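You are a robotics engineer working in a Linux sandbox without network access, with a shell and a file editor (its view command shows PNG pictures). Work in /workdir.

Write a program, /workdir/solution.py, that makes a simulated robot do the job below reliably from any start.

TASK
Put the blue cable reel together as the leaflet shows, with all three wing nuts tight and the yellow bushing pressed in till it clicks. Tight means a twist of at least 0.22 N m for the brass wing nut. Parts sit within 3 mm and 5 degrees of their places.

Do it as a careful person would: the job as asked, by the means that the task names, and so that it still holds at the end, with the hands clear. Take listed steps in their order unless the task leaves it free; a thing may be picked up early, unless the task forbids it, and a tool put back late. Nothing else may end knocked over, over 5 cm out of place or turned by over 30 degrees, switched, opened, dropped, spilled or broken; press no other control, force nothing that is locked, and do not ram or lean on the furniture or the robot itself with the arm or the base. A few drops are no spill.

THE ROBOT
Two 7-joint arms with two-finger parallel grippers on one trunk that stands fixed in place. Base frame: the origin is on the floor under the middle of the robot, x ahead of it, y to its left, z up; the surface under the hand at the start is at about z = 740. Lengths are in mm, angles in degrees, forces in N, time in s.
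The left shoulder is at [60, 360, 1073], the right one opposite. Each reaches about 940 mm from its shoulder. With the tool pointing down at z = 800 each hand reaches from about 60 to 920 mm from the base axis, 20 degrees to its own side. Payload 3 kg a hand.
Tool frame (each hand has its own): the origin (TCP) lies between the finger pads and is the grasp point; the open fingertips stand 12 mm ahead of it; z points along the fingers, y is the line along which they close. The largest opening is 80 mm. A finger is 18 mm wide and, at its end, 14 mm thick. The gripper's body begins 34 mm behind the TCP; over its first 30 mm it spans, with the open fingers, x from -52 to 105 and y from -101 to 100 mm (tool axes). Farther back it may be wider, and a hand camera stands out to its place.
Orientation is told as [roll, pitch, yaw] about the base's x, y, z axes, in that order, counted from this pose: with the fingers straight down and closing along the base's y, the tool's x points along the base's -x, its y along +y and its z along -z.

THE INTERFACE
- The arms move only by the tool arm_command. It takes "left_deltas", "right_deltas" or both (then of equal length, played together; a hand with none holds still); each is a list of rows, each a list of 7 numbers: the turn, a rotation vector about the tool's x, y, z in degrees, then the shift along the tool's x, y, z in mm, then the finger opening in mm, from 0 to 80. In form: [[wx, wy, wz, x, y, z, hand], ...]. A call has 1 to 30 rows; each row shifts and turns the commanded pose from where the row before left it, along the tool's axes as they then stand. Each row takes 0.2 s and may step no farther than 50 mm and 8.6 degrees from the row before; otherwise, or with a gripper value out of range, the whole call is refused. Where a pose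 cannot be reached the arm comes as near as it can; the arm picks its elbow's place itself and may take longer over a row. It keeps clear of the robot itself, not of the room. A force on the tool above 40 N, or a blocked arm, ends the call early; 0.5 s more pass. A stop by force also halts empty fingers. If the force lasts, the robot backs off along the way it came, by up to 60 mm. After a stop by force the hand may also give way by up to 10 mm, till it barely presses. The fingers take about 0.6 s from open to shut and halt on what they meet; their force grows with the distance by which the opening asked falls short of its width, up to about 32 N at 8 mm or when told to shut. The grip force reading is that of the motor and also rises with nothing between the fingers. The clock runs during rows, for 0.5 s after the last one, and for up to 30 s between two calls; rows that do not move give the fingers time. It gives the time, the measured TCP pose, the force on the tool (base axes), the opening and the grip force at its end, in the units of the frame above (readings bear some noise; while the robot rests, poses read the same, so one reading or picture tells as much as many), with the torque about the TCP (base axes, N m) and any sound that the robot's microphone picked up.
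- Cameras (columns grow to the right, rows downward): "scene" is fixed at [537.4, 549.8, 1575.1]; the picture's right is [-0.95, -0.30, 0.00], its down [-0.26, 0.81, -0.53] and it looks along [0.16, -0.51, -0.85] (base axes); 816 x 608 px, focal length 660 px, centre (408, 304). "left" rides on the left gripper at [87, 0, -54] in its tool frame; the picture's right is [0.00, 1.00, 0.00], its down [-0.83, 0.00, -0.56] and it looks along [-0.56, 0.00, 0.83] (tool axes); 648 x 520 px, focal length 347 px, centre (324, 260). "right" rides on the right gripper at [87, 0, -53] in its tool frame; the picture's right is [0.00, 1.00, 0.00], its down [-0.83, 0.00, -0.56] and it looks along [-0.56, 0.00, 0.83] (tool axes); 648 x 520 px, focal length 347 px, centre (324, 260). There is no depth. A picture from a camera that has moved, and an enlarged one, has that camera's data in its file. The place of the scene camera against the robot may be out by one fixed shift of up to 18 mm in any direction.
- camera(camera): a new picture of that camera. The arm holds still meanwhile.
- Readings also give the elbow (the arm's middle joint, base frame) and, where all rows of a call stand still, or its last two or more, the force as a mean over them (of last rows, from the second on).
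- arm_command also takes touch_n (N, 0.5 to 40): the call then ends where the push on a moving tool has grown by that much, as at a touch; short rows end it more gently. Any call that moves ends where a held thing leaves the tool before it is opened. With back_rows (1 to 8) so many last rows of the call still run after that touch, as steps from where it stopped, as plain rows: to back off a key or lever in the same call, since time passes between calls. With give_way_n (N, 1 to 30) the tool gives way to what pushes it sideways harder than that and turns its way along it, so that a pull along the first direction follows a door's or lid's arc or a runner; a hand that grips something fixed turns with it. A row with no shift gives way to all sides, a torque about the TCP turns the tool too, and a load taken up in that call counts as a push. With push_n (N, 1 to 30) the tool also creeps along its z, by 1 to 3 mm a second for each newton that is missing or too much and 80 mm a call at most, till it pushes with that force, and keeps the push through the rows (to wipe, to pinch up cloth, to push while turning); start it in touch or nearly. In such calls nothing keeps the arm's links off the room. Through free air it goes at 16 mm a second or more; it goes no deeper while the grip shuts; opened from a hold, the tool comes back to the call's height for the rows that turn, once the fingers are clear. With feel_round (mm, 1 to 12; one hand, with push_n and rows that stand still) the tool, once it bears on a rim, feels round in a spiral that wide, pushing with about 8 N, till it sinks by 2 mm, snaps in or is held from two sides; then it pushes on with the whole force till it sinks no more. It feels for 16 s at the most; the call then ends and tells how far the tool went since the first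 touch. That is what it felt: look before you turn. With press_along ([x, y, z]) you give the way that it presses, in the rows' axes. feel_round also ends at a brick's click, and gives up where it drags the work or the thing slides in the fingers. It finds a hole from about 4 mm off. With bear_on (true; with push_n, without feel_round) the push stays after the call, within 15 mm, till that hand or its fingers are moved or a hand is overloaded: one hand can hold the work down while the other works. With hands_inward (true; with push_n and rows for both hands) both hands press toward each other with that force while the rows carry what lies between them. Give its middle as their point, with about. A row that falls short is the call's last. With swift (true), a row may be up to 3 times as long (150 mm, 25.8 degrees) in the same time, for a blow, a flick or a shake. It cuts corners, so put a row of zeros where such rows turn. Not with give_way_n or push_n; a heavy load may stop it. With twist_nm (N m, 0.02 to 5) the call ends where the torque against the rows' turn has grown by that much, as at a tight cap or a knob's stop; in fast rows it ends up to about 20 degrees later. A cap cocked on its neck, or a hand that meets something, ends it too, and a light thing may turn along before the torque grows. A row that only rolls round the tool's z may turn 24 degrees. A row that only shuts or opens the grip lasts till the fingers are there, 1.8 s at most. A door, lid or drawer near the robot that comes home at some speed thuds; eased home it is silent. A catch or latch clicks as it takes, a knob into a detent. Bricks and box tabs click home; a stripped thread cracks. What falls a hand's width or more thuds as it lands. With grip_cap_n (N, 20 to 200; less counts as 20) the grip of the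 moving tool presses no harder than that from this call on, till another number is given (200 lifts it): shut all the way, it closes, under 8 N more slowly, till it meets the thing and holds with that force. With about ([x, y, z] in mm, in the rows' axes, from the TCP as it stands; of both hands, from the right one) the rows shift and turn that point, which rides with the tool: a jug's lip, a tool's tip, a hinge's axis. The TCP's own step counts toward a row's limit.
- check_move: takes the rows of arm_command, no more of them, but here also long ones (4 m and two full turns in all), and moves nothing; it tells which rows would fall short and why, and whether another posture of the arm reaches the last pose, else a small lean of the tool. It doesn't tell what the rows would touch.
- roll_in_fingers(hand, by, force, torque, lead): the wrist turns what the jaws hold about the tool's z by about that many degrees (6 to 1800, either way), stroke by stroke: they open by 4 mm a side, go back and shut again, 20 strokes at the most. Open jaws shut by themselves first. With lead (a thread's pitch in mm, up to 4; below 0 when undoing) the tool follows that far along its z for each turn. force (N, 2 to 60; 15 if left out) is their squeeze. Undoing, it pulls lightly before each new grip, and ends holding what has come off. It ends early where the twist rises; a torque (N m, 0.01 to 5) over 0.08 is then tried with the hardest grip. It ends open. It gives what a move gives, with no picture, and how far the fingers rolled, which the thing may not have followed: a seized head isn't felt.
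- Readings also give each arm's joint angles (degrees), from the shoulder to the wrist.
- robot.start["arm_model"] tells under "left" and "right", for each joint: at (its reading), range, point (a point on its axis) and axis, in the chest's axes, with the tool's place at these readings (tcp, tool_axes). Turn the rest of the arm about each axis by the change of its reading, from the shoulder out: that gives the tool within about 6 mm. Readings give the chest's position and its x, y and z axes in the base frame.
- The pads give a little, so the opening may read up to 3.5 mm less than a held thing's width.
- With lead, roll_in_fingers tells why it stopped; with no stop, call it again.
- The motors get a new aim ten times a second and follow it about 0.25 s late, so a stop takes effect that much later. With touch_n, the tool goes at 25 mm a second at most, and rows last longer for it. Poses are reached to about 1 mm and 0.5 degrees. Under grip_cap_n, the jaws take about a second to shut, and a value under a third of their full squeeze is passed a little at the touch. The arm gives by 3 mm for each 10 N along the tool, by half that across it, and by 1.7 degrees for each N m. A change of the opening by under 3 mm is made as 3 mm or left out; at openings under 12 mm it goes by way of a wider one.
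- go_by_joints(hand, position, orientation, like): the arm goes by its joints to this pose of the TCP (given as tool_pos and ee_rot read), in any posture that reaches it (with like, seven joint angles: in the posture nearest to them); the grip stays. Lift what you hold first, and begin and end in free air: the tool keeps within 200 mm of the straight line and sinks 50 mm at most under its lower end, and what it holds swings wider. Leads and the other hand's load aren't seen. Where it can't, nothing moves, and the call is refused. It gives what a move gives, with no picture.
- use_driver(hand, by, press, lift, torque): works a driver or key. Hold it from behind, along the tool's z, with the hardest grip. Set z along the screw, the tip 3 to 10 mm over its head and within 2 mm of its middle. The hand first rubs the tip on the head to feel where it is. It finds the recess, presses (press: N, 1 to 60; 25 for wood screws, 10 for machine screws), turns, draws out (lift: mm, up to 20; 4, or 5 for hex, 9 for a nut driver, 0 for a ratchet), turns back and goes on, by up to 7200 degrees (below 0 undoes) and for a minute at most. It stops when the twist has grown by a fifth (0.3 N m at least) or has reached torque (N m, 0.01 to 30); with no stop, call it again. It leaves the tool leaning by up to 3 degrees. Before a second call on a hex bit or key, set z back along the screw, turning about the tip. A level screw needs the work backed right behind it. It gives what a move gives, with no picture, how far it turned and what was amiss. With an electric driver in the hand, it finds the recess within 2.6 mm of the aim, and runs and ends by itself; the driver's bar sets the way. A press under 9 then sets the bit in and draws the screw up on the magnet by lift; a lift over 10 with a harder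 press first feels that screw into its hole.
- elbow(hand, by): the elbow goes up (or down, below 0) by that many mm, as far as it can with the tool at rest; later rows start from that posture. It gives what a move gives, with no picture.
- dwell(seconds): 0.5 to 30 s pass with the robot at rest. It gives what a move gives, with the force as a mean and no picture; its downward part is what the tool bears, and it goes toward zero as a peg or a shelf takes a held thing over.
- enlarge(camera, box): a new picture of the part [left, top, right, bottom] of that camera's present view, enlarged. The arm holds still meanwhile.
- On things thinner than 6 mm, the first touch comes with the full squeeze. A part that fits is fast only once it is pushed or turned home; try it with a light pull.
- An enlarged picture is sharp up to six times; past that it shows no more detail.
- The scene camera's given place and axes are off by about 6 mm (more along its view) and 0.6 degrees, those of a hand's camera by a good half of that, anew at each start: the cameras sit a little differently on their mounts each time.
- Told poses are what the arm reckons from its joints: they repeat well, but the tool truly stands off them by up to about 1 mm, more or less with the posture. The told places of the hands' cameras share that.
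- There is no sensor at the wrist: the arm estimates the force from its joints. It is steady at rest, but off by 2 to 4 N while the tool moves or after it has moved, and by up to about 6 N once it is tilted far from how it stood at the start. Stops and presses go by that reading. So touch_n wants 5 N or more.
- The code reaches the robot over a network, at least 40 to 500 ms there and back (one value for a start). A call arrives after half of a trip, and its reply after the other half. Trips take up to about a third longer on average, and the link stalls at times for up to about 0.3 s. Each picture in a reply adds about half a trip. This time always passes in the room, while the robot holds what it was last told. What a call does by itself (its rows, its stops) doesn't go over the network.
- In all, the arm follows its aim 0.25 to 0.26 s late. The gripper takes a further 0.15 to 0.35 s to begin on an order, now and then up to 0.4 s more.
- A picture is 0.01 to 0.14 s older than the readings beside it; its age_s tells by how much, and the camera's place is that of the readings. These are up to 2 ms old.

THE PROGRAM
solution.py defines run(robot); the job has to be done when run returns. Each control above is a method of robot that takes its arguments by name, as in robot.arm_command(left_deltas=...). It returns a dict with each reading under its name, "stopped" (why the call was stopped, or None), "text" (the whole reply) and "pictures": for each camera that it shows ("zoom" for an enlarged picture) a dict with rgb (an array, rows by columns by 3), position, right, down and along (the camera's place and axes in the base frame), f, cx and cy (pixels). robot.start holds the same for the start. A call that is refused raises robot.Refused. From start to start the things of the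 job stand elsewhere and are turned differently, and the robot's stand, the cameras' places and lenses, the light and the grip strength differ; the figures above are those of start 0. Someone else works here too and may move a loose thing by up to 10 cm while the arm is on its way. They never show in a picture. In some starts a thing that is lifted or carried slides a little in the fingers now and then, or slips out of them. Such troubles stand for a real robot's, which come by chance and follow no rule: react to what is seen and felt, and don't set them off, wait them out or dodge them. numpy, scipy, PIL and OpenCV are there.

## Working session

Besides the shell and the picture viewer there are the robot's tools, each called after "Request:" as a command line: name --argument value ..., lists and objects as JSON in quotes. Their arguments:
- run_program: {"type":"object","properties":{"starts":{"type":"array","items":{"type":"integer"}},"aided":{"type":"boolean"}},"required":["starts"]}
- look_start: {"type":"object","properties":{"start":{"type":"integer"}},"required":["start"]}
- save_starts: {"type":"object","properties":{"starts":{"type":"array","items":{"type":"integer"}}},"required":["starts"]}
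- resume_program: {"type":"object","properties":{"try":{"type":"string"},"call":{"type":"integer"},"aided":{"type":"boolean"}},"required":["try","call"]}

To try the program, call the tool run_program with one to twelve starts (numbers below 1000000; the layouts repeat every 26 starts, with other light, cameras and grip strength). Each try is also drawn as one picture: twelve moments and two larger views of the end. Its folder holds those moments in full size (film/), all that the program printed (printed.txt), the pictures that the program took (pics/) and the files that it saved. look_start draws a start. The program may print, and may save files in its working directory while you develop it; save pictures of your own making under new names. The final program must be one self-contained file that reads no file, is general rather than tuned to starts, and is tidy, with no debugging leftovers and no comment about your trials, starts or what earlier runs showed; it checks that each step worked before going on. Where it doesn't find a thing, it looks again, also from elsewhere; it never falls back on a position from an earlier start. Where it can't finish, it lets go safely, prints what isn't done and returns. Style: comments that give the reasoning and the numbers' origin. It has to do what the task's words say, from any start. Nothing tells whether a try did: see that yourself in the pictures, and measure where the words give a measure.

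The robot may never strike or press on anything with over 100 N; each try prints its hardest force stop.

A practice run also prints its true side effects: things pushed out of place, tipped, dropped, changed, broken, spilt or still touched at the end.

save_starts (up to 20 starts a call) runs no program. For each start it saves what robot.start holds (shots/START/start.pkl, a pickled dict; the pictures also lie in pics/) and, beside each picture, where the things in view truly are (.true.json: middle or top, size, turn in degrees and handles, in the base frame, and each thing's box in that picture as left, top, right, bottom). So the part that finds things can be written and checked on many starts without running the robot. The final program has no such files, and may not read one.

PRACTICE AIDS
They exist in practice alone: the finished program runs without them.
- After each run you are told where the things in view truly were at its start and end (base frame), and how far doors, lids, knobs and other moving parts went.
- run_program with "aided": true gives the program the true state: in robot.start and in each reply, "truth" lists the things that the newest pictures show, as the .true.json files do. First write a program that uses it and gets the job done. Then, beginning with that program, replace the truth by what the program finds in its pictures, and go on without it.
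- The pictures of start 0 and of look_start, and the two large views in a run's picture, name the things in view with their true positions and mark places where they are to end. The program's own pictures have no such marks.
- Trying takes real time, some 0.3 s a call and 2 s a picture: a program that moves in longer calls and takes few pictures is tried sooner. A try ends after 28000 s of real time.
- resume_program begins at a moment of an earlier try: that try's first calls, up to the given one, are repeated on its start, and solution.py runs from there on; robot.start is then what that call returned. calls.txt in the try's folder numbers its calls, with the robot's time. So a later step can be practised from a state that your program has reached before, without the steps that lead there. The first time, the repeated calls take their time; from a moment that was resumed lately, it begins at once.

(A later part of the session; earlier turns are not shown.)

```bash
cd /workdir && cat src/d_arm.py
```

```text
# ---------------------------------------------------------------- moving

CRUISE = 930.0      # TCP height at which the empty hand clears the finished reel by 40 mm
REACH = 800.0       # level reach from a shoulder with the fingers down, from the task's figures


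def hand_pose(place, yaw, lean=np.zeros(3)):
    """The tool pointing down at a yaw, then leaned by a level rotation vector. The camera looks along the yaw."""
    return nudge(*place, *lean) @ nudge(rz=yaw) @ DOWN


def yaw_and_lean(tool):
    """The inverse of hand_pose."""
    axis = np.cross(UP, -tool[:3, 2])
    lean = axis / (norm(axis) + 1e-12) * tilt(tool)
    return heading((nudge(0, 0, 0, *-lean) @ tool @ DOWN)[:3, 0]), lean


def is_clear(tool, opening, obstacles, margin=4.0):
    """Whether the hand, and the room behind it, is clear of the table and the obstacles."""
    return (apply(tool, under_hand(opening))[:, 2].min() > TABLE + 0.9
            and not any(in_hand(apply(inv(tool) @ pose, cloud(part)), opening, margin).any()
                        for part, pose in obstacles if apart(pose, tool) < part.radius + 220))


class Relief:
    """The height of the tallest obstacle within 6 mm of each place, on a 2 mm grid."""

    def __init__(self, obstacles):
        self.heights = np.full(np.diff(REGION, axis=0)[0] // 2, TABLE, np.float32)
        for part, pose in obstacles:
            points = apply(pose, cloud(part))
            np.maximum.at(self.heights, self.cells(points), points[:, 2])
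        self.heights = cv2.dilate(self.heights, cv2.getStructuringElement(cv2.MORPH_ELLIPSE, (7, 7)))

    def cells(self, points):
        return tuple(np.clip((points[..., k] - REGION[0, k]) / 2, 0, size - 1).astype(int)
                     for k, size in enumerate(self.heights.shape))

    def lift(self, points):
        """How far these points have to be raised to pass over everything."""
        return (self.heights[self.cells(points)] - points[..., 2]).max()


class Arm:
    def __init__(self, robot, side):
        self.robot, self.side = robot, side
        self.outward = 1 if side == "left" else -1
        self.shoulder = nudge(60, 360 * self.outward, 1073)
        self.mount = np.eye(4)              # the camera's true place against its told one
        self.doubt = 4.0                    # how far that may be out, until it is calibrated
        self.grip = 80.0
        self.thing = self.hold = None       # what is in the fingers, and how it was taken
        self.held = None                    # its pose in the tool's frame
        self.note(robot.start)
        self.aim = self.pose                # where the next row starts from
        self.lens = apply(inv(self.pose), np.array(robot.start["pictures"][side]["position"]))

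    def note(self, reply):
        self.pose = nudge(*reply[self.side + "_tool_pos"])
        self.pose[:3, :3] = Rotation.from_euler("xyz", reply[self.side + "_ee_rot"], degrees=True).as_matrix()
        self.pose = self.pose @ DOWN
        self.width = reply[self.side + "_grip_width"]
        self.squeeze = reply[self.side + "_grasp_force"]
        self.twist = reply[self.side + "_ft_torque"][2]

    def wrist(self, tool):
        """The last joint's angle from the middle of its range: it follows the yaw less the arm's bearing."""
        bearing = heading(tool[:3, 3] - self.shoulder[:3, 3])
        return wrap(yaw_and_lean(tool)[0] - bearing + 45 * self.outward)

    def stretch(self, tool):
        """How far a pose is beyond reach: the wrist lies 210 mm behind the TCP and 88 mm to any side."""
        x, y, z = apply(inv(tool), self.shoulder[:3, 3])
        return np.hypot(np.hypot(x, y) - 88, z + 210) - (REACH - 86)

    def path(self, start, goal, step=45.0, turn=8.0, count=None):
        """Poses on a straight line, turning the way round that avoids the wrist's stop."""
        (yaw, lean), (goal_yaw, goal_lean) = yaw_and_lean(start), yaw_and_lean(goal)
        swing = self.wrist(goal) - self.wrist(start)
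        swing += wrap(goal_yaw - yaw - swing)
        shift = goal[:3, 3] - start[:3, 3]
        count = count or int(max(norm(shift) / step, np.hypot(swing, norm(goal_lean - lean)) / turn) - 1e-6) + 1
        return [hand_pose(start[:3, 3] + shift * part, yaw + swing * part, lean + (goal_lean - lean) * part)
                for part in np.arange(1, count + 1) / count]

    def through(self, goals, step, turn):
        return [pose for start, goal in zip([self.aim, *goals], goals) for pose in self.path(start, goal, step, turn)]

    def rows(self, poses):
        steps = [inv(a) @ b for a, b in zip([self.aim] + poses, poses)]
        return [[*np.round([*turn_of(step), *step[:3, 3]], 4).tolist(), float(self.grip)] for step in steps]

    def command(self, rows, **options):
        """Plays rows; the reply's text covers all the calls that this takes."""
        text = ""
        for first in range(0, len(rows), 30):
            reply = self.robot.arm_command(**{self.side + "_deltas": rows[first:first + 30]}, **options)
            self.note(reply)
            text += reply["text"]
            if reply["stopped"] or "out of reach" in reply["text"]:
                break
        return {**reply, "text": text}

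    def move(self, *goals, grip=None, step=45.0, turn=8.0, rest=0, **options):
        """Straight moves through the goals, followed by rest rows. Returns the robot's reply."""
        goals = goals or [self.aim]
        goal = goals[-1]
        self.grip = self.grip if grip is None else grip
        way = inv(self.aim) @ goal
        reply = self.command(self.rows(self.through(goals, step, turn) + [goal] * rest), **options)
        miss = inv(goal) @ self.pose
        if reply["stopped"] or "out of reach" in reply["text"] or "push_n" in options:
            self.aim = self.pose
        elif norm(way[:3, 3]) > 3 or norm(turn_of(way)) > 3:
            # Part of the miss is lasting, more so after a long way; the next move makes up for that part.
            self.aim = goal @ nudge(*miss[:3, 3] * (0.8 if norm(way[:3, 3]) > 60 else 0.35), *0.3 * turn_of(miss))
        else:
            self.aim = goal
        if self.thing:
            self.thing.pose = self.pose @ self.held
            if self.width < 1.5 or "left the tool" in reply["text"]:
                lost, self.thing = self.thing, None
                raise Astray(lost)
        return reply

    def go(self, *goals, **options):
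        """A move through free air, which has to arrive."""
        reply = self.move(*goals, **options)
        miss = inv(goals[-1]) @ self.pose
        if norm(miss[:3, 3]) > 6 or norm(turn_of(miss)) > 4:
            raise Stuck(f"the {self.side} hand did not get to {goals[-1][:3, 3].round()}: {reply['stopped'] or 'out of reach'}")

    def rise(self, z=CRUISE):
        if self.pose[2, 3] < z - 3:
            self.go(at_height(self.aim, z))

    def travel(self, goal, grip=None):
        """Up, across and down, so that the hand passes over everything on the table."""
        # A leaning hand's body hangs lower than its fingers, and so may what it holds.
        z = CRUISE + 1.5 * max(tilt(goal), tilt(self.aim), 20) - 30 + 45 * bool(self.thing)
        self.rise(z)
        self.go(at_height(goal, max(z, goal[2, 3])), grip=grip, rest=1)
        if goal[2, 3] < z:
            self.go(goal, rest=1)

    def carry(self, goal, obstacles):
        """Takes what is held to a pose, round tall things rather than over them, and no higher than need be."""
        start, end, relief = self.aim, goal @ inv(self.held), Relief(obstacles)
        load = apply(self.held, cloud(self.thing.part)[:800])
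        # A leaning hand also has to get its wrist past things.
        hand = under_hand(self.width, 260 if max(tilt(start), tilt(end)) > 18 else 35)
        shapes = np.array([np.vstack([load, hand]) @ pose[:3, :3].T for pose in [start] + self.path(start, end, count=24)])
        lowest = TABLE - shapes[:, :len(load), 2].min()

        def height(a, b, shapes):
            return relief.lift(np.linspace([*a[:2, 3], 0], [*b[:2, 3], 0], len(shapes))[:, None] + shapes) + 6

        def detours(pose, shape):
            # Only over the strip of the table that the job is known to stand on.
            xs = 600, 800, start[0, 3], end[0, 3]
            vias = [nudge(*length * unit(angle + heading(pose[:3, 0]))) @ pose
                    for length in (45, 100, 160, 220) for angle in around(12)]
            return [(via, height(pose, via, np.array([shape] * 16))) for via in [pose] + vias
                    if min(xs) <= via[0, 3] <= max(xs) and self.stretch(via) <= max(self.stretch(pose), -15)]

        def route(out, back, middle):
            """The corners of three level legs, and their cost: length, weighted by height."""
            heights = np.maximum.accumulate([start[2, 3], out[1], middle, max(back[1], end[2, 3])])
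            corners = [at_height(pose, z) for pose, z in zip((start, out[0], out[0], back[0], back[0], end), heights[1:].repeat(2))]
            points = np.array([pose[:3, 3] for pose in (start, *corners, end)])
            return norm(np.diff(points, axis=0), axis=1) @ (points[1:, 2] / 2 + points[:-1, 2] / 2 - lowest + 20), corners

        best, least = None, np.inf
        pairs = itertools.product(detours(start, shapes[0]), detours(end, shapes[-1]))
        for bound, out, back in sorted(((route(*pair, 0)[0], *pair) for pair in pairs), key=lambda item: item[0]):
            if bound >= least:
                break
            cost, corners = route(out, back, height(out[0], back[0], shapes))
            if cost < least:
                best, least = corners, cost
        # Each rise ends with a row at rest, or the arm would cut the corner.
        self.go(*[best[k] for k in (0, 0, 1, 2, 2, 3, 4, 4, 5)], step=20, turn=7)

    def press(self, depth):
        """Aims that much further down, whatever is in the way."""
        goal = nudge(z=-depth) @ self.aim
        reply = self.command(self.rows([goal, goal]))
        self.aim = self.pose if reply["stopped"] else goal
        return reply

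    def reaches(self, *goals):
        """Whether the hand can go through these poses in turn, clear of the robot itself."""
        rows = self.rows(self.through(goals, 400, 75))[:30]
        return "fall short" not in self.robot.check_move(**{self.side + "_deltas": rows})["text"]

        self.thing = None
        self.move(grip=opening, rest=2)

    def look(self):
        return View(self.robot.camera(camera=self.side)["pictures"][self.side], self)

    def within_reach(self, tool, slack=30):
        """The pose, drawn in towards the shoulder if need be."""
        offset = (tool - self.shoulder)[:2, 3]
        return nudge(*offset * min((REACH - slack) / norm(offset) - 1, 0)) @ tool

    def park(self):
        self.travel(hand_pose((480, 400 * self.outward, 1000), 0))
```

```bash
cd /workdir && sed -n 1,420p src/e_job.py
```

```text
# ---------------------------------------------------------------- ways to hold the parts

# pose: the tool in the part's frame; cost: how much worse than the plain hold; opening: to come
# with; width: what the gripper reads when it has the part.
Hold = collections.namedtuple("Hold", "pose cost opening width")

# Near the top, so that the fingertips stay over the neighbours that the part is set between.
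PLAIN = {Tube: Hold(hand_pose(83 * UP, 0), 0, 56, 31.8),
         Stave: Hold(hand_pose(92 * UP, 90), 0, 30, 7.2),
         UpperFlange: Hold(hand_pose(29.5 * UP, 0), 0, 70, 44.8),
         Nut: Hold(hand_pose(15.5 * UP, 0), 0, 30, 13.6),
         Bushing: Hold(hand_pose(26 * UP, 0), 0, 64, 39.0)}


def fitting_holds(part):
    """The holds from above in which a part can go into its place."""
    plain = PLAIN[part]
    if part is Stave:
        # Off the middle, or leaning, the hand gets to the back of the comb too.
        return [plain._replace(pose=nudge(*Stave.axis) @ nudge(rz=offset) @ nudge(*plain.pose[:3, 3] - Stave.axis, ry=across)
                               @ nudge(rz=yaw) @ DOWN @ nudge(ry=along), cost=3 * abs(offset) + 6 * abs(along) + 20 * abs(across))
                for yaw in (-90, 90) for offset in (0, -10, 10) for along in (0, -8, 8, -15, 15) for across in (0, -3, 3, -6, 6)]
    if part is Nut:
        # The pads hold the hub; the wings fit between them up to 30 degrees askew.
        return [plain._replace(pose=nudge(rz=yaw + askew) @ plain.pose, cost=10 * abs(askew))
                for yaw in (0, 180) for askew in (0, -18, 18)]
    return [plain._replace(pose=nudge(rz=yaw) @ plain.pose) for yaw in around(12)]


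@functools.lru_cache(None)
def all_holds(part):
    """Also the holds from the side, for a part that lies, leans or is hemmed in."""
    plain = PLAIN[part]
    # Lines along which the pads can close: middle, yaw, opening, width.
    pinches = {Tube: [(z * UP, yaw, plain.opening, plain.width) for z in (80, 55) for yaw in around(12)],
               Stave: [((-5.4, 0, z), yaw, 80, 70.0) for z in (84, 66, 48) for yaw in (0, 180)]
               + [(Stave.axis + 71.5 * unit(offset) + 88 * UP, offset + yaw, 22, plain.width) for offset in (0, -18, 18) for yaw in (-90, 90)],
               UpperFlange: [],
               Nut: [(5 * UP, yaw, plain.opening, plain.width) for yaw in (0, 180, 20, 160, 200, 340)]
               + [(14 * UP, yaw, 50, 33.0) for yaw in (90, 270)],
               Bushing: [(16 * UP, yaw, plain.opening, plain.width) for yaw in around(24)]}[part]
    small = part.height < 25
    holds = [Hold(hand_pose(middle, yaw) @ nudge(ry=swing) @ nudge(x=aside, z=-back), 50 + abs(swing) + 5 * (back + abs(aside)), opening, width)
             for middle, yaw, opening, width in pinches for back in (0, 3, 6, 8, 10, 12, 14) for aside in ((0, -5, 5) if small else (0,))
             for swing in (0, *np.outer((21, 38, 53, 70, 90, 112, 135, 160, 180)[:5 + 4 * small], (-1, 1)).flat)]

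    def bites(hold):
        """Whether the part's whole width lies at least 1.5 mm within the pads' rims."""
        x, y, z = apply(inv(hold.pose), skin(part)[0][::5]).T
        between = y[(abs(x) < 7.5) & (z > -8) & (z < FINGERTIP - 1.5)]
        return len(between) > 0 and np.ptp(between) > hold.width - 1.5

    holds = fitting_holds(part) + list(filter(bites, holds))
    return holds + [hold._replace(pose=end_for_end(part) @ hold.pose) for hold in holds if part in (Stave, Tube)]


def rests(part):
    """Attitudes in which a part can be let go, the best first: standing, else lying level.

    The small parts right themselves from a tilt of 45 degrees.
    """
    for angle in {Nut: (0, 20, 33, Nut.on_side), Bushing: (0, 20, 33, 75), UpperFlange: (0,)}.get(part, (0, 90)):
        turns = [nudge(rx=tip) if part is Nut else nudge(ry=tip) for tip in {angle, -angle}]
        turns += [end_for_end(part)] * (part in (Stave, Tube) and angle == 0)
        # The fingertips may come down 3 mm before the part does.
        yield angle, [nudge(*-apply(turn, UP * part.height / 2)[:2], 3 - apply(turn, skin(part)[0])[:, 2].min()) @ turn for turn in turns]


def squared(held, hold):
    """A part's pose in the tool's frame once the pads have turned it flat to them and centred it."""
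    normal = held[:3, :3] @ unit(heading(hold.pose[:3, 1]))
    held = nudge(0, 0, 0, *np.degrees(np.cross(normal, (0, 1, 0)))) @ held
    return nudge(y=-apply(held, hold.pose[:3, 3])[1]) @ held


def approach(part, hold):
    """How far back along its fingers the hand has to start, for the tips to be 6 mm short of the part."""
    points = apply(inv(hold.pose), cloud(part))
    return FINGERTIP + 6 - points[abs(points[:, 0]) < 24, 2].min()


def clicked(reply):
    return re.search("heard:.*(snap|click)", reply["text"])


def about(point, angle):
    """A turn about the vertical through a point."""
    return nudge(*point) @ nudge(rz=angle) @ nudge(*-point)


# ---------------------------------------------------------------- the job

# The least share of a part's edges that has to be met in a picture. Wrong places meet about half.
SURE = {LowerFlange: 0.55, UpperFlange: 0.65, ClosedReel: 0.6, Tube: 0.6, Stave: 0.62, Nut: 0.45, Bushing: 0.5, Rod: 0.4}

FOUND = {UpperFlange: 0.7, Tube: 0.66, Stave: 0.7, Nut: 0.55, Bushing: 0.6}     # the same, of several pictures at once

# Seats in the lower flange's frame, measured on parts pushed into place.
SEATS = {Tube: [nudge(z=17, rz=yaw) for yaw in around(12)],
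         Stave: [nudge(z=8, rz=yaw) @ nudge(*-Stave.axis) for yaw in around(6) + 30],
         UpperFlange: [nudge(z=96, rz=yaw) for yaw in around(3)],
         Nut: [nudge(*rod[:2], 111) for rod in LowerFlange.rods],
         Bushing: [nudge(z=115, rz=yaw) for yaw in around(12)]}


class Thing:
    def __init__(self, part, pose):
        self.part, self.pose = part, pose


class Assembly:
    def __init__(self, robot):
        self.left, self.right = self.arms = Arm(robot, "left"), Arm(robot, "right")
        self.reel = None        # pose of the lower flange
        self.fitted = []        # (part, pose in the lower flange's frame) of all that is in place
        self.loose = []         # the things on the table

    # ---- what is where

    def arm_on(self, side):
        """The hand on the side with that sign of y, with the other one out of its way."""
        arm, other = self.arms if side > 0 else self.arms[::-1]
        if other.pose[1, 3] * other.outward < 390 or other.pose[2, 3] < 990:
            other.park()
        return arm

    def on_reel(self):
        return [(part, self.reel @ pose) for part, pose in self.fitted]

    def obstacles(self, but=None):
        return ([(LowerFlange, self.reel)] + self.on_reel()
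                + [(thing.part, thing.pose) for thing in self.loose if thing is not but])

    def things(self, part):
        return [thing for thing in self.loose if thing.part is part]

    def seats(self, part):
        return [pose for kind, pose in self.fitted if kind is part]

    def free_seats(self, part):
        return [seat for seat in SEATS[part] if all(apart(seat, taken) > 30 for taken in self.seats(part))]

    @staticmethod
    def look_round(arm, place, yaws=(0, -80), back=120, z=1015):
        """Pictures of the table round a place. At yaw 0 it is seen from the robot's side, at -90 from the arm's own."""
        views = []
        for yaw in np.multiply(yaws, arm.outward):
            arm.travel(arm.within_reach(hand_pose((*(place - back * unit(yaw)[:2]), z), yaw), 60), grip=80)
            views.append(arm.look())
        return views

    @staticmethod
    def detect(part, views, count):
        """Up to count standing parts of a kind, the surest first."""
        floor = TABLE + 8 * (part is Stave)     # the comb's base is 8 mm thick
        found = []
        guesses = distinct([guess for view in views for guess in (
            yellow_spots(view, part) if part in (Nut, Bushing) else scan(part, view, floor, min(count + 2, 5)))], 10)
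        for guess in guesses:
            # Each picture is fitted on its own, as the cameras need not be calibrated yet. From
            # afar a model is too small to tell anything.
            near = sorted((view for view in views if apart(view.pose, guess) < 300 + part.radius * 1.5
                           and len(view.visible_edges(part, guess)) > 40), key=lambda view: apart(view.pose, guess))
            fits = sorted((locate(part, view, guess, 10, 9 if part is Stave else 180) for view in near[:3]), key=lambda item: -item[1])
            if fits and (share := np.mean([share for _, share in fits[:2]])) > SURE[part] + 0.1 * (part is Stave):
                found.append((fits[0][0], share))
                if part is Stave:
                    # The staves are as brown as the table, but each one tells where its neighbours stand.
                    guesses[:] = distinct(guesses + [fits[0][0] @ nudge(*step) for step in Comb.steps], 10)
        return distinct([pose for pose, _ in sorted(found, key=lambda item: -item[1])], part.radius)[:count]

    def survey(self):
        """Finds all parts, looking from more places for as long as one is missing."""
        wanted = {LowerFlange: 1, UpperFlange: 1, Tube: 1, Stave: 6, Nut: 3, Bushing: 1}
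        found = {part: [] for part in wanted}
        views = []
        for x, y in ((710, 230), (780, 120), (720, 350)):
            for side in (-1, 1):
                views += self.look_round(self.arm_on(side), np.array([x, side * y]))
            found = {part: found[part] if len(found[part]) == count else self.detect(part, views, count)
                     for part, count in wanted.items()}
            missing = [part.name for part, count in wanted.items() if len(found[part]) < count]
            if not missing:
                break
        else:
            raise Stuck("could not find every " + ", ".join(missing))
        self.reel = found.pop(LowerFlange)[0]
        self.loose = [Thing(part, pose) for part, poses in found.items() for pose in poses]
        middle = np.mean(found[Stave], 0)
        self.loose.append(Thing(Comb, upright(middle[:3, 3], TABLE, heading(middle[:3, 0]))))
        self.stave_side = np.sign(middle[1, 3])

    def guesses(self, thing, views, centre):
        """Poses that the thing might have, in any attitude, within some 140 mm of a place."""
        part, others = thing.part, self.obstacles(thing)
        if part is UpperFlange:
            # It is too broad to rest other than nearly level: low down, or on the staves or rods.
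            return [locate(part, view, guess, 10)[0] for view in views[:2] for floor in (0, 12, 100, 114)
                    for guess in scan(part, view, TABLE + floor, 2) if floor < 50 or apart(guess, self.reel) < 100]
        known = [pose for kind, pose in others if kind is part]
        if part in (Nut, Bushing):
            spots = [spot for floor in (TABLE, TABLE + 111) for spot in distinct([spot for view in views for spot in yellow_spots(view, part, floor)], 12)
                     if (floor > TABLE) == (apart(spot, self.reel) < 120) and apart(spot, nudge(*centre)) < 200]
            spots = [spot for spot in spots if all(apart(spot, pose) > 15 for kind, pose in others if kind in (Nut, Bushing))]
            return [pose for spot in spots for pose in hunt(part, views, spot[None, :3, 3], 10, [])]
        places = grid(120, 40) + (*centre, TABLE)
        relief = Relief([item for item in others if item[0] in (LowerFlange, UpperFlange, Comb)])
        raised = places + np.outer(np.minimum(relief.heights[relief.cells(places)] - TABLE, 16), UP)
        return hunt(part, views, np.unique(np.vstack([places, raised]), axis=0), 20, known)

    def find_again(self, thing):
        """Looks for a thing that is not where it was: there first, then all round. It may have fallen over."""
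        part, others = thing.part, self.obstacles(thing)
        for shift in ((0, 0), (0, 0), *170 * unit(around(6) + 30)[:, :2]):
            centre = np.clip(thing.pose[:2, 3] + shift, (620, -450), (840, 450))
            views = self.look_round(self.arm_on(centre[1]), centre, (40, -35, -110, -185), 55, 970)
            near = [item for item in others if apart(item[1], nudge(*centre)) < 330 and item[0] is not Comb]
            fits = [fit_all(part, views, settled(part, guess), near) for guess in self.guesses(thing, views, centre)]
            for pose, share in sorted(fits, key=lambda item: -item[1] - 0.03 * item[0][2, 2]):
                if share > FOUND[part] and not any(alike(part, pose, other) for kind, other in others if kind is part):
                    thing.pose = settled(part, pose)
                    return
        raise Stuck(f"lost the {part.name}")

    def top_flange(self):
        """The flange by which the reel is seen from above, and its pose in the reel's frame."""
        return (ClosedReel, self.seats(UpperFlange)[0]) if self.seats(UpperFlange) else (LowerFlange, np.eye(4))

    def see_reel(self, view, close=False):
        """Updates the reel's pose from a picture. False if it is not about where it was.

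        From close by too little of it is seen to search for it; then it is only trimmed.
        """
        part, local = self.top_flange()
        others = ([item for item in self.on_reel() if item[0] is not UpperFlange]
                  + [(thing.part, thing.pose) for thing in self.loose if apart(thing.pose, self.reel) < 170])
        if close:
            pose, share = fit(part, view, self.reel @ local, (0.5, 0.5, 0.3, 0, 0, 0.1), others)
        else:
            pose, share = locate(part, view, self.reel @ local, 12, 15, others)
        if share > SURE[part]:
            self.reel = at_height(pose @ inv(local), TABLE)
        return share > SURE[part] - 0.2 * close

    def look_at_reel(self, arm, yaw=0.0, z=975.0):
        """Finds the reel anew from above, also if it has been moved."""
        for _ in range(3):
            arm.travel(arm.within_reach(hand_pose((*(self.reel[:3, 3] - 40 * unit(yaw))[:2], z), yaw)))
            view = arm.look()
            if self.see_reel(view):
                return view
            part, local = self.top_flange()
            for guess in scan(part, view, TABLE + local[2, 3], 2):
                if apart(guess, self.reel) < 150:
                    yaw_before = heading((self.reel @ local)[:3, 0])
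                    pose = locate(part, view, guess @ nudge(rz=yaw_before), 12)[0]
                    self.reel = at_height(pose @ inv(local), TABLE)
                    break
            z += 25
        raise Stuck("lost sight of the reel")

    def check_reel(self, arm):
        """Looks whether the parts on top are within the task's 3 mm and 5 degrees; any other is loose again."""
        doubtful = self.fitted[-1:] if self.seats(UpperFlange) else self.fitted
        for yaw in (0, -70 * arm.outward, -140 * arm.outward):
            view = self.look_at_reel(arm, yaw)
            doubtful = [item for item in doubtful if not self.is_seated(view, *item)]
            if not doubtful:
                return
        self.fitted = [item for item in self.fitted if all(item is not other for other in doubtful)]
        strays = [Thing(part, self.reel @ seat) for part, seat in doubtful]
        self.loose += strays
        for thing in strays:
            self.find_again(thing)

    def is_seated(self, view, part, seat):
        part, goal = ClosedReel if part is UpperFlange else part, self.reel @ seat
        others = [item for item in self.on_reel() if apart(item[1], goal) > 1]
        pose, share = fit(part, view, goal, (2, 2, 2, 1.5, 1.5, 2 if part.symmetry else 0), others)
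        miss = inv(goal) @ pose
        return share > SURE[part] and norm(miss[:3, 3]) < 3 and norm(turn_of(miss)) < 4

    # ---- getting ready

    def best_place(self):
        """Where the reel is in reach of both hands and leaves the most room round the other parts."""
        room = {Nut: 115, Bushing: 75}      # from the rim, for the hand's body beside them
        outlines = [apply(thing.pose, cloud(thing.part)[:2000])[:, :2] for thing in self.loose]

        def cost(place):
            # The farthest wing nut stands some 40 mm beyond the middle.
            total = sum(3 * max(apart(place, arm.shoulder) - (REACH - 50), 0) for arm in self.arms) + 0.1 * apart(place, self.reel)
            way = np.linspace(self.reel[:2, 3], place[:2, 3], 6)
            for thing, points in zip(self.loose, outlines):
                if thing is not self.left.thing and thing is not self.right.thing:
                    gaps = norm(points[:, None] - way, axis=2).min(0) - LowerFlange.radius
                    total += 50 * max(min(15, gaps[0] - 2) - gaps.min(), 0)
                    total += max(room.get(thing.part, -100) - apart(place, thing.pose) + LowerFlange.radius, 0) / 2
            return total

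        # No nearer than x = 670, where the arms still have room to work side by side.
        return min((upright((x, y), TABLE) for x in range(670, 810, 6) for y in range(-60, 81, 6)), key=cost)

    def draw_reel_near(self):
        """Slides the lower flange into the hands' common reach by one of its rods."""
        arm = self.arm_on(self.stave_side)
        for _ in range(3):
            self.look_at_reel(arm)
            shift = (self.best_place() - self.reel)[:3, 3]
            if norm(shift) < 12:
                return
            # Drawn by the leading rod, the flange follows without turning.
            rod = max(apply(self.reel, LowerFlange.rods), key=lambda rod: rod @ shift)
            yaw = heading(rod - self.reel[:3, 3])
            tool = min((hand_pose(rod + 100 * UP, yaw + flip) for flip in (0, 180)), key=lambda t: abs(arm.wrist(t)))
            arm.travel(at_height(tool, TABLE + 150), grip=36)
            before = self.reel
            if not self.see_reel(arm.look()):
                continue
            tool = self.reel @ inv(before) @ tool
            arm.go(at_height(tool, TABLE + 150))
            if not arm.move(tool, step=8, touch_n=8)["stopped"]:
                arm.set_grip(0)
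                if arm.width > 3:
                    arm.move(nudge(*shift) @ arm.aim, step=8, touch_n=12)
                    self.reel = nudge(*(arm.pose - tool)[:2, 3]) @ self.reel
                arm.set_grip(30)
        self.look_at_reel(arm)

    def calibrate_cameras(self):
        for side in (-self.stave_side, self.stave_side):
            arm = self.arm_on(side)
            views = [self.look_at_reel(arm, yaw * arm.outward, z) for yaw, z in ((55, 950), (-25, 975), (-110, 930), (-190, 960))]
            self.reel, share = calibrate(views, self.reel)
            if share < SURE[LowerFlange]:
                raise Stuck(f"the {arm.side} camera's pictures do not agree")

    # ---- taking a part

    def choose_hold(self, arm, thing, holds, targets):
        """The best hold that is clear and in reach where the thing is and at one of the targets, and that target."""
        obstacles = self.obstacles(thing)

        def strain(tool):
            stretch, wrist = arm.stretch(tool), abs(arm.wrist(tool))
            if stretch > 8 or wrist > 170 or tool[2, 2] > -0.05:
                return np.inf
            return 10 * max(stretch + 8, 0) + wrist / 5 + 5 * max(wrist - 145, 0)

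        @functools.lru_cache(None)
        def can_take(index):
            hold = holds[index]
            tool = thing.pose @ hold.pose
            hover = tool @ nudge(z=-approach(thing.part, hold) - 12)
            return (all(is_clear(nudge(z=z) @ pose, hold.opening, obstacles) for z in (0, 40, 80) for pose in (tool, hover))
                    and arm.reaches(at_height(hover, CRUISE), hover, tool))

        ranked = []
        for index, hold in enumerate(holds):
            tool = thing.pose @ hold.pose
            if is_clear(tool, hold.opening, ()) and (first := hold.cost + strain(tool)) < np.inf:
                ranked += [(first + strain(target @ hold.pose), index, target) for target in targets]
        tries = 0
        for cost, index, target in sorted(ranked, key=lambda item: item[0]):
            hold = holds[index]
            if cost < np.inf and tries < 25 and is_clear(target @ hold.pose, hold.width + 10, obstacles, 1) and can_take(index):
                tools = [pose @ hold.pose for pose in (thing.pose, target)]
                if arm.reaches(*[at_height(tool, z) for tool in tools for z in (CRUISE, tool[2, 3], CRUISE)]):
                    return hold, target
                tries += 1
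        return None, None

    def grip(self, arm, thing, hold):
        """Looks closely, grips the thing and lifts it off."""
        part, back = thing.part, approach(thing.part, hold)
        arm.travel(thing.pose @ hold.pose @ nudge(z=-back - 12), grip=hold.opening)
        view, pose = arm.look(), thing.pose
        if pose[2, 2] > 0.9995:
            pose, share = locate(part, view, pose, 12, 16)
            if part is Stave:       # it may lean in the comb
                pose, share = fit(part, view, pose, (1, 1, 0.3, 0.3, 1.5, 2))
        else:
            pose, share = fit(part, view, pose, (1, 1, 0.3, 0.3, 0.3, 1), frame=nudge(*apply(pose, UP * part.height / 2)))
        tool = pose @ hold.pose
        if share < SURE[part] or not is_clear(nudge(z=1) @ tool, hold.opening, self.obstacles(thing), 1):
            raise Astray(thing)
        thing.pose = pose
        arm.go(tool @ nudge(z=-back))
        # A low thing that lies is taken as deep as can be: with the fingertips on its floor.
        room = apply(tool, under_hand(hold.opening))[:, 2].min() - apply(pose, cloud(part))[:, 2].min()
        sink = room + 5 if pose[2, 2] < 0.9 and 0 < room < 3.5 else 0
        arm.move(tool, nudge(z=-sink) @ tool, step=5, touch_n=6 if sink else 8)
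        if norm((arm.pose - tool)[:3, 3]) < 3 + sink:
            arm.set_grip(0)
            if abs(arm.width - hold.width) < 3.5:
                arm.thing, arm.hold, arm.held = thing, hold, squared(inv(arm.pose) @ pose, hold)
                arm.go(nudge(z=6) @ arm.aim, step=3)
                return
            arm.set_grip(hold.opening)
        arm.go(tool @ nudge(z=-back))
        raise Astray(thing)

    def free_spots(self, arm, thing):
        """Places on this arm's side of the table with room all round, the best first."""
        outlines = [(apply(pose, cloud(part)[:2000])[:, :2], 130 if part is LowerFlange else 60) for part, pose in self.obstacles(thing)]

        def cost(place):
            gaps = [norm(points - place[:2, 3], axis=1).min() - thing.part.radius - room for points, room in outlines]
            return apart(place, thing.pose) - 10 * min(*gaps, 0) + 10 * max(apart(place, arm.shoulder) - REACH + 40, 0)

        near = int(570 + max(thing.part.radius, thing.part.height / 3))
        return distinct(sorted((upright((x, y * arm.outward), TABLE) for x in range(near, 860, 15) for y in range(60, 480, 15)), key=cost), 70)[:3]

    def set_down(self, arm, pose):
        """Carries what is held to a pose on the table, lowers it by touch and lets go."""
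        arm.carry(pose, self.obstacles(arm.thing))
        tool = pose @ inv(arm.held)
        arm.move(nudge(z=12) @ tool, step=10, touch_n=8)
        arm.move(nudge(z=-12) @ tool, step=3, touch_n=6)
        back = approach(arm.thing.part, arm.hold)
```

```bash
cd /workdir && sed -n 421,802p src/e_job.py
```

```text
        arm.set_grip(arm.hold.opening)
        arm.go(arm.aim @ nudge(z=-back), step=10)

    def stand_free(self, thing):
        """Stands a thing that lies or is hemmed in where there is room, or gets it a step nearer to that."""
        part = thing.part
        for (angle, attitudes), side in itertools.product(rests(part), (thing.pose[1, 3], -thing.pose[1, 3])):
            arm = self.arms[int(side < 0)]
            spots = self.free_spots(arm, thing)
            if part.height < 25 and self.seats(UpperFlange) and angle < 45:
                # Beside so low a part the hand can lean far enough only on the brink of the reel.
                spots += [nudge(*95 * unit(way * arm.outward)) @ upright(self.reel[:3, 3], TABLE + 111) for way in (60, 100, 140)]
            targets = [spot @ nudge(rz=yaw) @ attitude for spot in spots for yaw in around(12) for attitude in attitudes]
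            hold, target = self.choose_hold(arm, thing, all_holds(part), targets)
            if hold:
                self.grip(self.arm_on(side), thing, hold)
                self.set_down(arm, target)
                return
        self.drag_free(thing)

    def drag_free(self, thing):
        """Slides a thing that leaves no room for the fingers, with their tips pressed on top of it."""
        obstacles = self.obstacles(thing)
        relief, points = Relief(obstacles), apply(thing.pose, cloud(thing.part))
        middle = points.mean(0)
        top = np.append(middle[:2], points[norm(points[:, :2] - middle[:2], axis=1) < 15, 2].max())
        arm = self.arm_on(middle[1])

        def crowding(shifts):
            moved = points[:300] + shifts[:, None]
            return np.clip(relief.heights[relief.cells(moved)] - moved[..., 2], 0, 10).mean()

        def cost(way):
            """How much it runs into on the way, how much is round it at the end, and how far off it is then."""
            return (3 * crowding(np.linspace(0, way, 8)) + crowding(way + grid(30, 15) - 8 * UP) + norm(way) / 1000
                    + max(apart(nudge(*middle + way), arm.shoulder) - (REACH - 130), 0) / 50)

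        # Leaning back, the hand reaches further.
        leans = np.outer((0, 25, 42), unit(heading(middle - arm.shoulder[:3, 3]) - 90))
        tools = [hand_pose(top + 9 * np.sin(np.radians(norm(lean))) * UP, yaw, lean) @ nudge(z=-FINGERTIP) for lean in leans for yaw in around(24)]
        tools = [tool for tool in sorted(tools, key=lambda tool: 10 * tilt(tool) + abs(arm.wrist(tool)))
                 if arm.stretch(tool) < 8 and is_clear(tool, 14, obstacles, 2) and is_clear(nudge(z=60) @ tool, 14, obstacles, 2)]
        ways = [length * unit(angle) for length in (35, 70, 110) for angle in around(16) if (middle + length * unit(angle))[0] > 590]
        for way, tool in itertools.product(sorted(ways, key=cost), tools):
            if (all(is_clear(nudge(*way * part) @ tool, 14, obstacles, 2) for part in (0.33, 0.67, 1))
                    and arm.reaches(at_height(tool, tool[2, 3] + 100), tool, nudge(*way) @ tool)):
                arm.travel(nudge(z=12) @ tool, grip=14)
                arm.move(nudge(z=-8) @ tool, step=3, touch_n=5)
                arm.move(nudge(*way) @ arm.aim, step=6, push_n=6, press_along=(-arm.pose[2, :3]).tolist())
                arm.rise()
                thing.pose = nudge(*way) @ thing.pose
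                return
        raise Stuck(f"no way to grip the {thing.part.name}")

    def take(self, side, thing, seats):
        """Picks a thing up so that it can go to one of the seats. Returns the arm and that seat."""
        for _ in range(6):
            arm = self.arm_on(side)
            hold, target = self.choose_hold(arm, thing, fitting_holds(thing.part), [self.reel @ seat for seat in seats])
            if hold:
                self.grip(arm, thing, hold)
                return arm, inv(self.reel) @ target
            self.stand_free(thing)
            self.find_again(thing)
        raise Stuck(f"no way to grip the {thing.part.name}")

    def free_hands(self):
        """Stands what is held on the table and lifts both hands, a leaning one last."""
        for arm in sorted(self.arms, key=lambda arm: tilt(arm.pose)):
            if thing := arm.thing:
                foot = apply(thing.pose, cloud(thing.part))[:, 2].min()
                self.set_down(arm, nudge(*(self.free_spots(arm, thing)[0] - at_height(thing.pose, foot))[:3, 3]) @ thing.pose)
            arm.rise()

    def recover(self, thing):
        """After a mishap: frees the hands, and finds the thing concerned, if any, and the reel anew."""
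        self.free_hands()
        if thing:
            self.find_again(thing)
        self.look_at_reel(self.arm_on((thing.pose if thing else self.reel)[1, 3]))

    # ---- putting a part in its place

    @staticmethod
    def see_held(arm):
        """A picture, in which the held part is found: it can slide and swing between the pads."""
        view, part, tool = arm.look(), arm.thing.part, arm.pose
        if abs(arm.width - arm.hold.width) > 4:
            raise Astray(arm.thing)
        spin = 2 if part.symmetry else 0
        pose, share = fit(part, view, tool @ arm.held, (0.5, 0.3, 0.5, 0.3, 0.7, spin), frame=tool)
        seeds = [tool @ nudge(ry=swing) @ arm.held for swing in range(-16, 17, 2)]
        rough = search(part, view, seeds, grid(10, 1, tool[:3, [0, 2]].T))
        slid, slid_share = fit(part, view, rough, (3, 0.7, 3, 0.7, 3, spin), frame=tool)
        if max(share, slid_share) > 0.4:
            arm.thing.pose = slid if slid_share > share + 0.06 else pose
            arm.held = inv(tool) @ arm.thing.pose
        return view

    def bring(self, arm, wait):
        """Carries the held part to a pose in the reel's frame and looks at both. Returns the picture."""
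        for _ in range(3):
            if apart(arm.thing.pose, self.reel @ wait) > 25:
                arm.carry(self.reel @ wait, self.obstacles(arm.thing))
            arm.move(self.reel @ wait @ inv(arm.held), step=10, rest=2, touch_n=8)
            view = self.see_held(arm)
            # The upper flange hides the reel, which was looked at just before it was fetched.
            if arm.thing.part is UpperFlange or self.see_reel(view, close=True):
                return view
            self.look_at_reel(arm)
        raise Stuck("lost sight of the reel")

    def lower(self, arm, seat, entry, touch):
        """Lowers the held part by touch from entry mm over its seat. Returns how high it stays."""
        tool = self.reel @ seat @ inv(arm.held)
        for goal in (at_height(tool, max(arm.aim[2, 3], tool[2, 3] + entry + 6)), nudge(z=entry + 3) @ tool, nudge(z=-4) @ tool):
            if arm.move(goal, step=4, rest=1, touch_n=touch)["stopped"]:
                break
        return (arm.pose - tool)[2, 3]

    def insert(self, arm, seat, wait, entry, touch=6):
        """Sets the held part in its seat. wait: where to look at both; entry: the height at which they meet."""
        for shift in [(0, 0), (0, 0), *1.3 * unit(around(4))[:, :2]]:
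            self.bring(arm, seat @ wait)
            if abs(self.lower(arm, seat @ nudge(*shift), entry, touch)) < 2.5:
                return
            arm.go(nudge(z=wait[2, 3]) @ at_height(arm.aim, (self.reel @ seat @ inv(arm.held))[2, 3]), step=6)
        raise Astray(arm.thing)

    def let_go(self, arm, seat):
        """Opens just enough to keep off the neighbours."""
        self.loose.remove(arm.thing)
        self.fitted.append((arm.thing.part, seat))
        arm.set_grip(arm.width + 12)
        arm.go(nudge(z=22) @ arm.aim, step=8)

    # ---- the leaflet's steps

    def fit_tube(self):
        tube = self.things(Tube)[0]
        arm, seat = self.take(tube.pose[1, 3], tube, SEATS[Tube])
        # The spigot stands 13 mm proud of the tube's seat.
        self.insert(arm, seat, nudge(z=21), 13)
        self.let_go(arm, seat)
        self.check_reel(arm)

    def next_slot(self, also_taken=()):
        """A free slot beside the staves that are in, and the turn that makes it face the comb."""
        taken = [*self.seats(Stave), *also_taken]
        free = [slot for slot in SEATS[Stave] if all(apart(slot, other) > 30 for other in taken)]
        beside = [slot for slot in free if any(apart(slot, other) < 80 for other in taken)] or free
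        return min(((slot, wrap(60 * self.stave_side - heading((self.reel @ slot)[:3, 0]))) for slot in beside),
                   key=lambda item: abs(item[1] - 20 * self.stave_side * bool(also_taken)), default=(None, None))

    def fit_stave(self):
        """Each stave goes in beside the last, so the leaflet's three neighbours come first."""
        slot, _ = self.next_slot()
        stave = min(self.things(Stave), key=lambda thing: apart(thing.pose, self.reel) + 3 * tilt(thing.pose))
        arm, slot = self.take(self.stave_side, stave, [slot])
        # It comes in from outside, where its slanting sides leave room, 9 mm over the groove's floor.
        self.insert(arm, slot, nudge(x=20, z=17), 9)
        # By the stave, the reel is turned until the next slot faces the comb. After the last one, two
        # rods are turned to the side that has two wing nuts.
        turn = self.next_slot([slot])[1]
        if turn is None:
            side = np.sign(np.median([nut.pose[1, 3] for nut in self.things(Nut)]))
            turn = wrap(-90 * side - heading(self.reel[:3, 0]), 120)
        shift = (self.best_place() - self.reel)[:3, 3]
        shift *= 15 / max(norm(shift), 15)
        moves = [nudge(*shift * part) @ about(self.reel[:3, 3], np.clip(turn, -75, 75) * part) for part in np.arange(1, 13) / 12]
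        tool = arm.pose
        if arm.reaches(moves[-1] @ tool):
            arm.move(*[move @ tool for move in moves], touch_n=14)
            self.reel = upright((arm.pose @ inv(tool) @ self.reel)[:3, 3], TABLE, heading((arm.pose @ inv(tool) @ self.reel)[:3, 0]))
        self.let_go(arm, slot)
        self.check_reel(arm)

    def fit_upper_flange(self):
        flange = self.things(UpperFlange)[0]
        self.look_at_reel(self.arm_on(flange.pose[1, 3]))
        arm, seat = self.take(flange.pose[1, 3], flange, SEATS[UpperFlange])
        # The rods' tips meet its underside 19 mm before it seats.
        self.insert(arm, seat, nudge(z=32), 20, touch=8)
        self.let_go(arm, seat)
        self.check_reel(arm)

    def hold_reel(self, holder, rod):
        """Presses the reel down with shut fingers, leaning away from the hand that turns a nut."""
        centre = at_height(self.reel, TABLE + 111)[:3, 3]       # on the upper flange's plate
        # At least 130 degrees round from the rod the two hands clear each other.
        angles = [angle for angle in around(36) if abs(wrap(angle - heading(rod - centre))) >= 130]
        for angle in sorted(angles, key=lambda angle: abs(wrap(angle - 95 * holder.outward))):
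            tool = hand_pose(centre + 96 * unit(angle) + 14 * UP, angle + 180, 38 * unit(angle + 90))
            outside = nudge(*60 * unit(angle)) @ at_height(tool, 975)
            if holder.reaches(outside, tool):
                holder.travel(outside, grip=0)
                holder.go(nudge(z=12) @ tool, rest=1)
                if holder.move(nudge(z=-12) @ tool, step=3, touch_n=6)["stopped"]:
                    holder.move(rest=4, push_n=10, bear_on=True, press_along=(-holder.pose[2, :3]).tolist())
                    return outside
        raise Stuck("the other hand cannot hold the reel")

    def start_nut(self, arm, seat):
        """Sets the held nut on its rod, whose tip then reaches 5 mm into it, and gives it half a turn."""
        for _ in range(4):
            view = self.bring(arm, nudge(z=26) @ seat)
            goal = at_height(self.reel @ seat, TABLE)
            rod, share = locate(Rod, view, goal, 4, 0, [(Nut, arm.thing.pose)])
            here = inv(self.reel) @ nudge(*(rod - goal)[:2, 3] * (share > SURE[Rod])) @ self.reel @ seat
            if self.lower(arm, here, 11, 5) > 9:
                arm.move(rest=3, push_n=4, feel_round=2)
            if 3 < (arm.thing.pose - self.reel @ seat)[2, 3] < 9:
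                # A light push lets the thread catch.
                arm.move(*[about(arm.thing.pose[:3, 3], -angle) @ arm.aim for angle in range(30, 181, 30)], push_n=3)
                return
            arm.go(nudge(z=20) @ arm.aim, step=6)
        raise Astray(arm.thing)

    def screw_down(self, arm, holder, nut, first, fresh):
        """Turns a nut on its rod clockwise until it is tight. fresh: it has just had its first half turn.

        Angles count clockwise from the yaw first. The thread has a pitch of 1 mm and is 6 mm long.
        Past the seat the twist was measured to grow by 0.003 N m a degree.
        """
        rod, height = nut.pose[:2, 3], 5.5 if fresh else nut.pose[2, 3] - TABLE - 111
        turned = (first - heading(nut.pose[:3, 0]) + 10) % 180 - 10

        def over(angle, lift=0.0):
            # The fingertips follow the hub down, and stay 5 mm over the flange.
            return hand_pose((*rod, TABLE + 128 + max(height + lift, 2)), first - angle)

        def wind_back(angle, to, lift=0.0):
            # Lifted 19 mm, the fingertips pass over the wings.
            arm.move(over(angle, lift), over(angle, 19), over(to, 19), over(to, 8), over(to, lift), turn=22)
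            if (arm.pose - over(to, lift))[2, 3] > 3.5:
                raise Astray(nut)

        if fresh:
            # While the nut runs free, the fingers stand astride its hub and push the wings, which lag
            # 38 degrees behind. At the seat the wings start to press the jaws apart.
            turned = 180
            arm.set_grip(22)
            arm.go(over(turned), grip=18)
            while arm.squeeze < 2.5 and height > 0:
                wind_back(turned - 20, 0)
                # Near the seat the strokes are cut short, or the whole reel would turn along.
                for turned in range(210 if height > 1 else 70, 211, 70):
                    arm.move(over(turned), turn=22)
                    if arm.squeeze >= 2.5:
                        break
                height -= 0.5
            turned -= 38
            arm.set_grip(24)
            arm.go(over(turned, 6.3))
        else:
            arm.travel(over(turned, 19), grip=24)
            wind_back(turned, turned, 6.3)

        # The rest is done with the reel held and the jaws shut on the wings, level with the rod's tip.
        # 130 degrees past the seat make 0.39 N m.
        outside = self.hold_reel(holder, np.append(rod, 0))
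        to_go, twist = 130 if fresh else 30, 0.0
        for _ in range(24):
            if turned > 190:
                wind_back(turned, turned - 180, 6.3)
                turned, height = turned - 180, max(height - 0.5, 0)
            arm.set_grip(0)
            if not 2 < arm.width < 7:
                break
            goal = min(turned + to_go, 210)
            stopped = arm.move(over(goal, 6.3), turn=6, twist_nm=1.3)["stopped"]
            # The wrist's friction falsifies the twist reading by up to 0.25 N m, but not its drop on
            # letting go. Pads that pinch the rod as well add about 0.2 N m.
            loaded = arm.twist - 0.2 * (arm.width > 4)
            arm.set_grip(24)
            turned, to_go, twist = goal, to_go - (goal - turned), 1.0 if stopped else loaded - arm.twist
            if twist > (0.3 if to_go < 1 else 0.7):
                break
            to_go = to_go or np.clip((0.42 - twist) / 0.003, 30, 130)
        arm.set_grip(24)
        arm.rise()
        holder.go(nudge(z=15) @ holder.aim, outside)
        nut.pose = upright(rod, TABLE + 111 + height, yaw_and_lean(arm.pose)[0])
        if twist <= 0.3:
            raise Astray(nut)

    def fit_nut(self):
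        pairs = itertools.product(sorted(self.things(Nut), key=lambda thing: thing.pose[1, 3]),
                                  sorted(self.free_seats(Nut), key=lambda seat: (self.reel @ seat)[1, 3]))
        # A nut that a mishap has left on its thread must not be pulled at.
        nut, seat = min(pairs, key=lambda pair: norm((pair[0].pose - self.reel @ pair[1])[:3, 3]) > 5)
        fresh = norm((nut.pose - self.reel @ seat)[:3, 3]) > 5
        side = (self.reel @ seat - self.reel)[1, 3]
        arm = self.arm_on(side)
        # Over these strokes the camera stays on the side away from the other hand.
        first = 95 - 90 * np.sign(side)
        if fresh:
            self.look_at_reel(arm)
            arm, seat = self.take(side, nut, [seat @ nudge(rz=first + 6 + flip - heading(self.reel[:3, 0])) for flip in (0, 180)])
            if abs(wrap(yaw_and_lean(self.reel @ seat @ arm.hold.pose)[0] - first)) > 90:
                seat = seat @ nudge(rz=180)
            self.start_nut(arm, seat)
        self.screw_down(arm, self.arms[arm is self.left], nut, first, fresh)
        self.loose.remove(nut)
        self.fitted.append((Nut, upright(seat[:2, 3], 111, heading((inv(self.reel) @ nut.pose)[:3, 0]))))

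    def fit_bushing(self):
        bushing = self.things(Bushing)[0]
        self.look_at_reel(self.arm_on(bushing.pose[1, 3]))
        arm, seat = self.take(bushing.pose[1, 3], bushing, SEATS[Bushing])
        # Set in the collar it rests 1 mm over its seat, with its cap 12 mm over its foot.
        self.insert(arm, nudge(z=1) @ seat, nudge(z=22), 11)
        arm.set_grip(arm.width + 12)
        # Opened by 22 mm, the fingertips bear on the cap on both sides of its bore.
        tool = hand_pose(apply(self.reel @ seat, (Bushing.height + FINGERTIP) * UP), yaw_and_lean(arm.pose)[0])
        # The arm was measured to give by 0.65 mm a newton. Short steps add 4 N each, up to the robot's
        # own stop at 40 N; long ones overrun that stop by up to 12 N, for the stiffest fit of 45 N.
        for step in (2.5, 8, 8):
            arm.go(nudge(z=10) @ tool, step=6)
            arm.set_grip(22)
            reply = arm.move(nudge(z=-6) @ tool, step=2, touch_n=6)
            if abs(arm.pose - tool)[2, 3] > 4:
                arm.rise()
                raise Astray(bushing)
            for _ in range(int(40 / step)):
                if not clicked(reply):
                    reply = arm.press(step)
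                    if reply["stopped"]:
                        break
            if clicked(reply):
                self.loose.remove(bushing)
                self.fitted.append((Bushing, seat))
                arm.rise()
                return
        raise Stuck("the bushing does not click")

    def remaining(self):
        """The parts still to be fitted, in the leaflet's order, each with its step."""
        order = ((Tube, 1, self.fit_tube), (Stave, 6, self.fit_stave), (UpperFlange, 1, self.fit_upper_flange),
                 (Nut, 3, self.fit_nut), (Bushing, 1, self.fit_bushing))
        return [(part, step) for part, count, step in order for _ in range(count - len(self.seats(part)))]

    def assemble(self):
        self.survey()
        self.draw_reel_near()
        self.calibrate_cameras()
        # A part that slips or is moved is an everyday matter; being stuck gets three more tries in all.
        patience = {Astray: 18, Stuck: 3}
        upset, stray = False, None
        while self.remaining():
            try:
                if upset:
                    self.recover(stray)
                    upset, stray = False, None
                self.remaining()[0][1]()
            except (Astray, Stuck) as mishap:
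                upset, stray = True, getattr(mishap, "thing", self.left.thing or self.right.thing or stray)
                patience[type(mishap)] -= 1
                if patience[type(mishap)] < 0:
                    raise

    def withdraw(self):
        """Takes the hands away. What is still held is let go only once it rests on something."""
        with contextlib.suppress(Stuck, Astray):
            self.free_hands()
        for arm in self.arms:
            with contextlib.suppress(Stuck, Astray):
                if arm.thing:
                    arm.move(at_height(arm.aim, TABLE), step=5, touch_n=6)
                    arm.set_grip(arm.hold.opening)
                arm.park()


def run(robot):
    job = Assembly(robot)
    try:
        job.assemble()
        print("The reel is together.")
    except (Stuck, Astray, robot.Refused) as reason:
        print(f"Stopped: {reason}. Not fitted: {', '.join(part.name for part, _ in job.remaining())}.")
    finally:
        job.withdraw()
```

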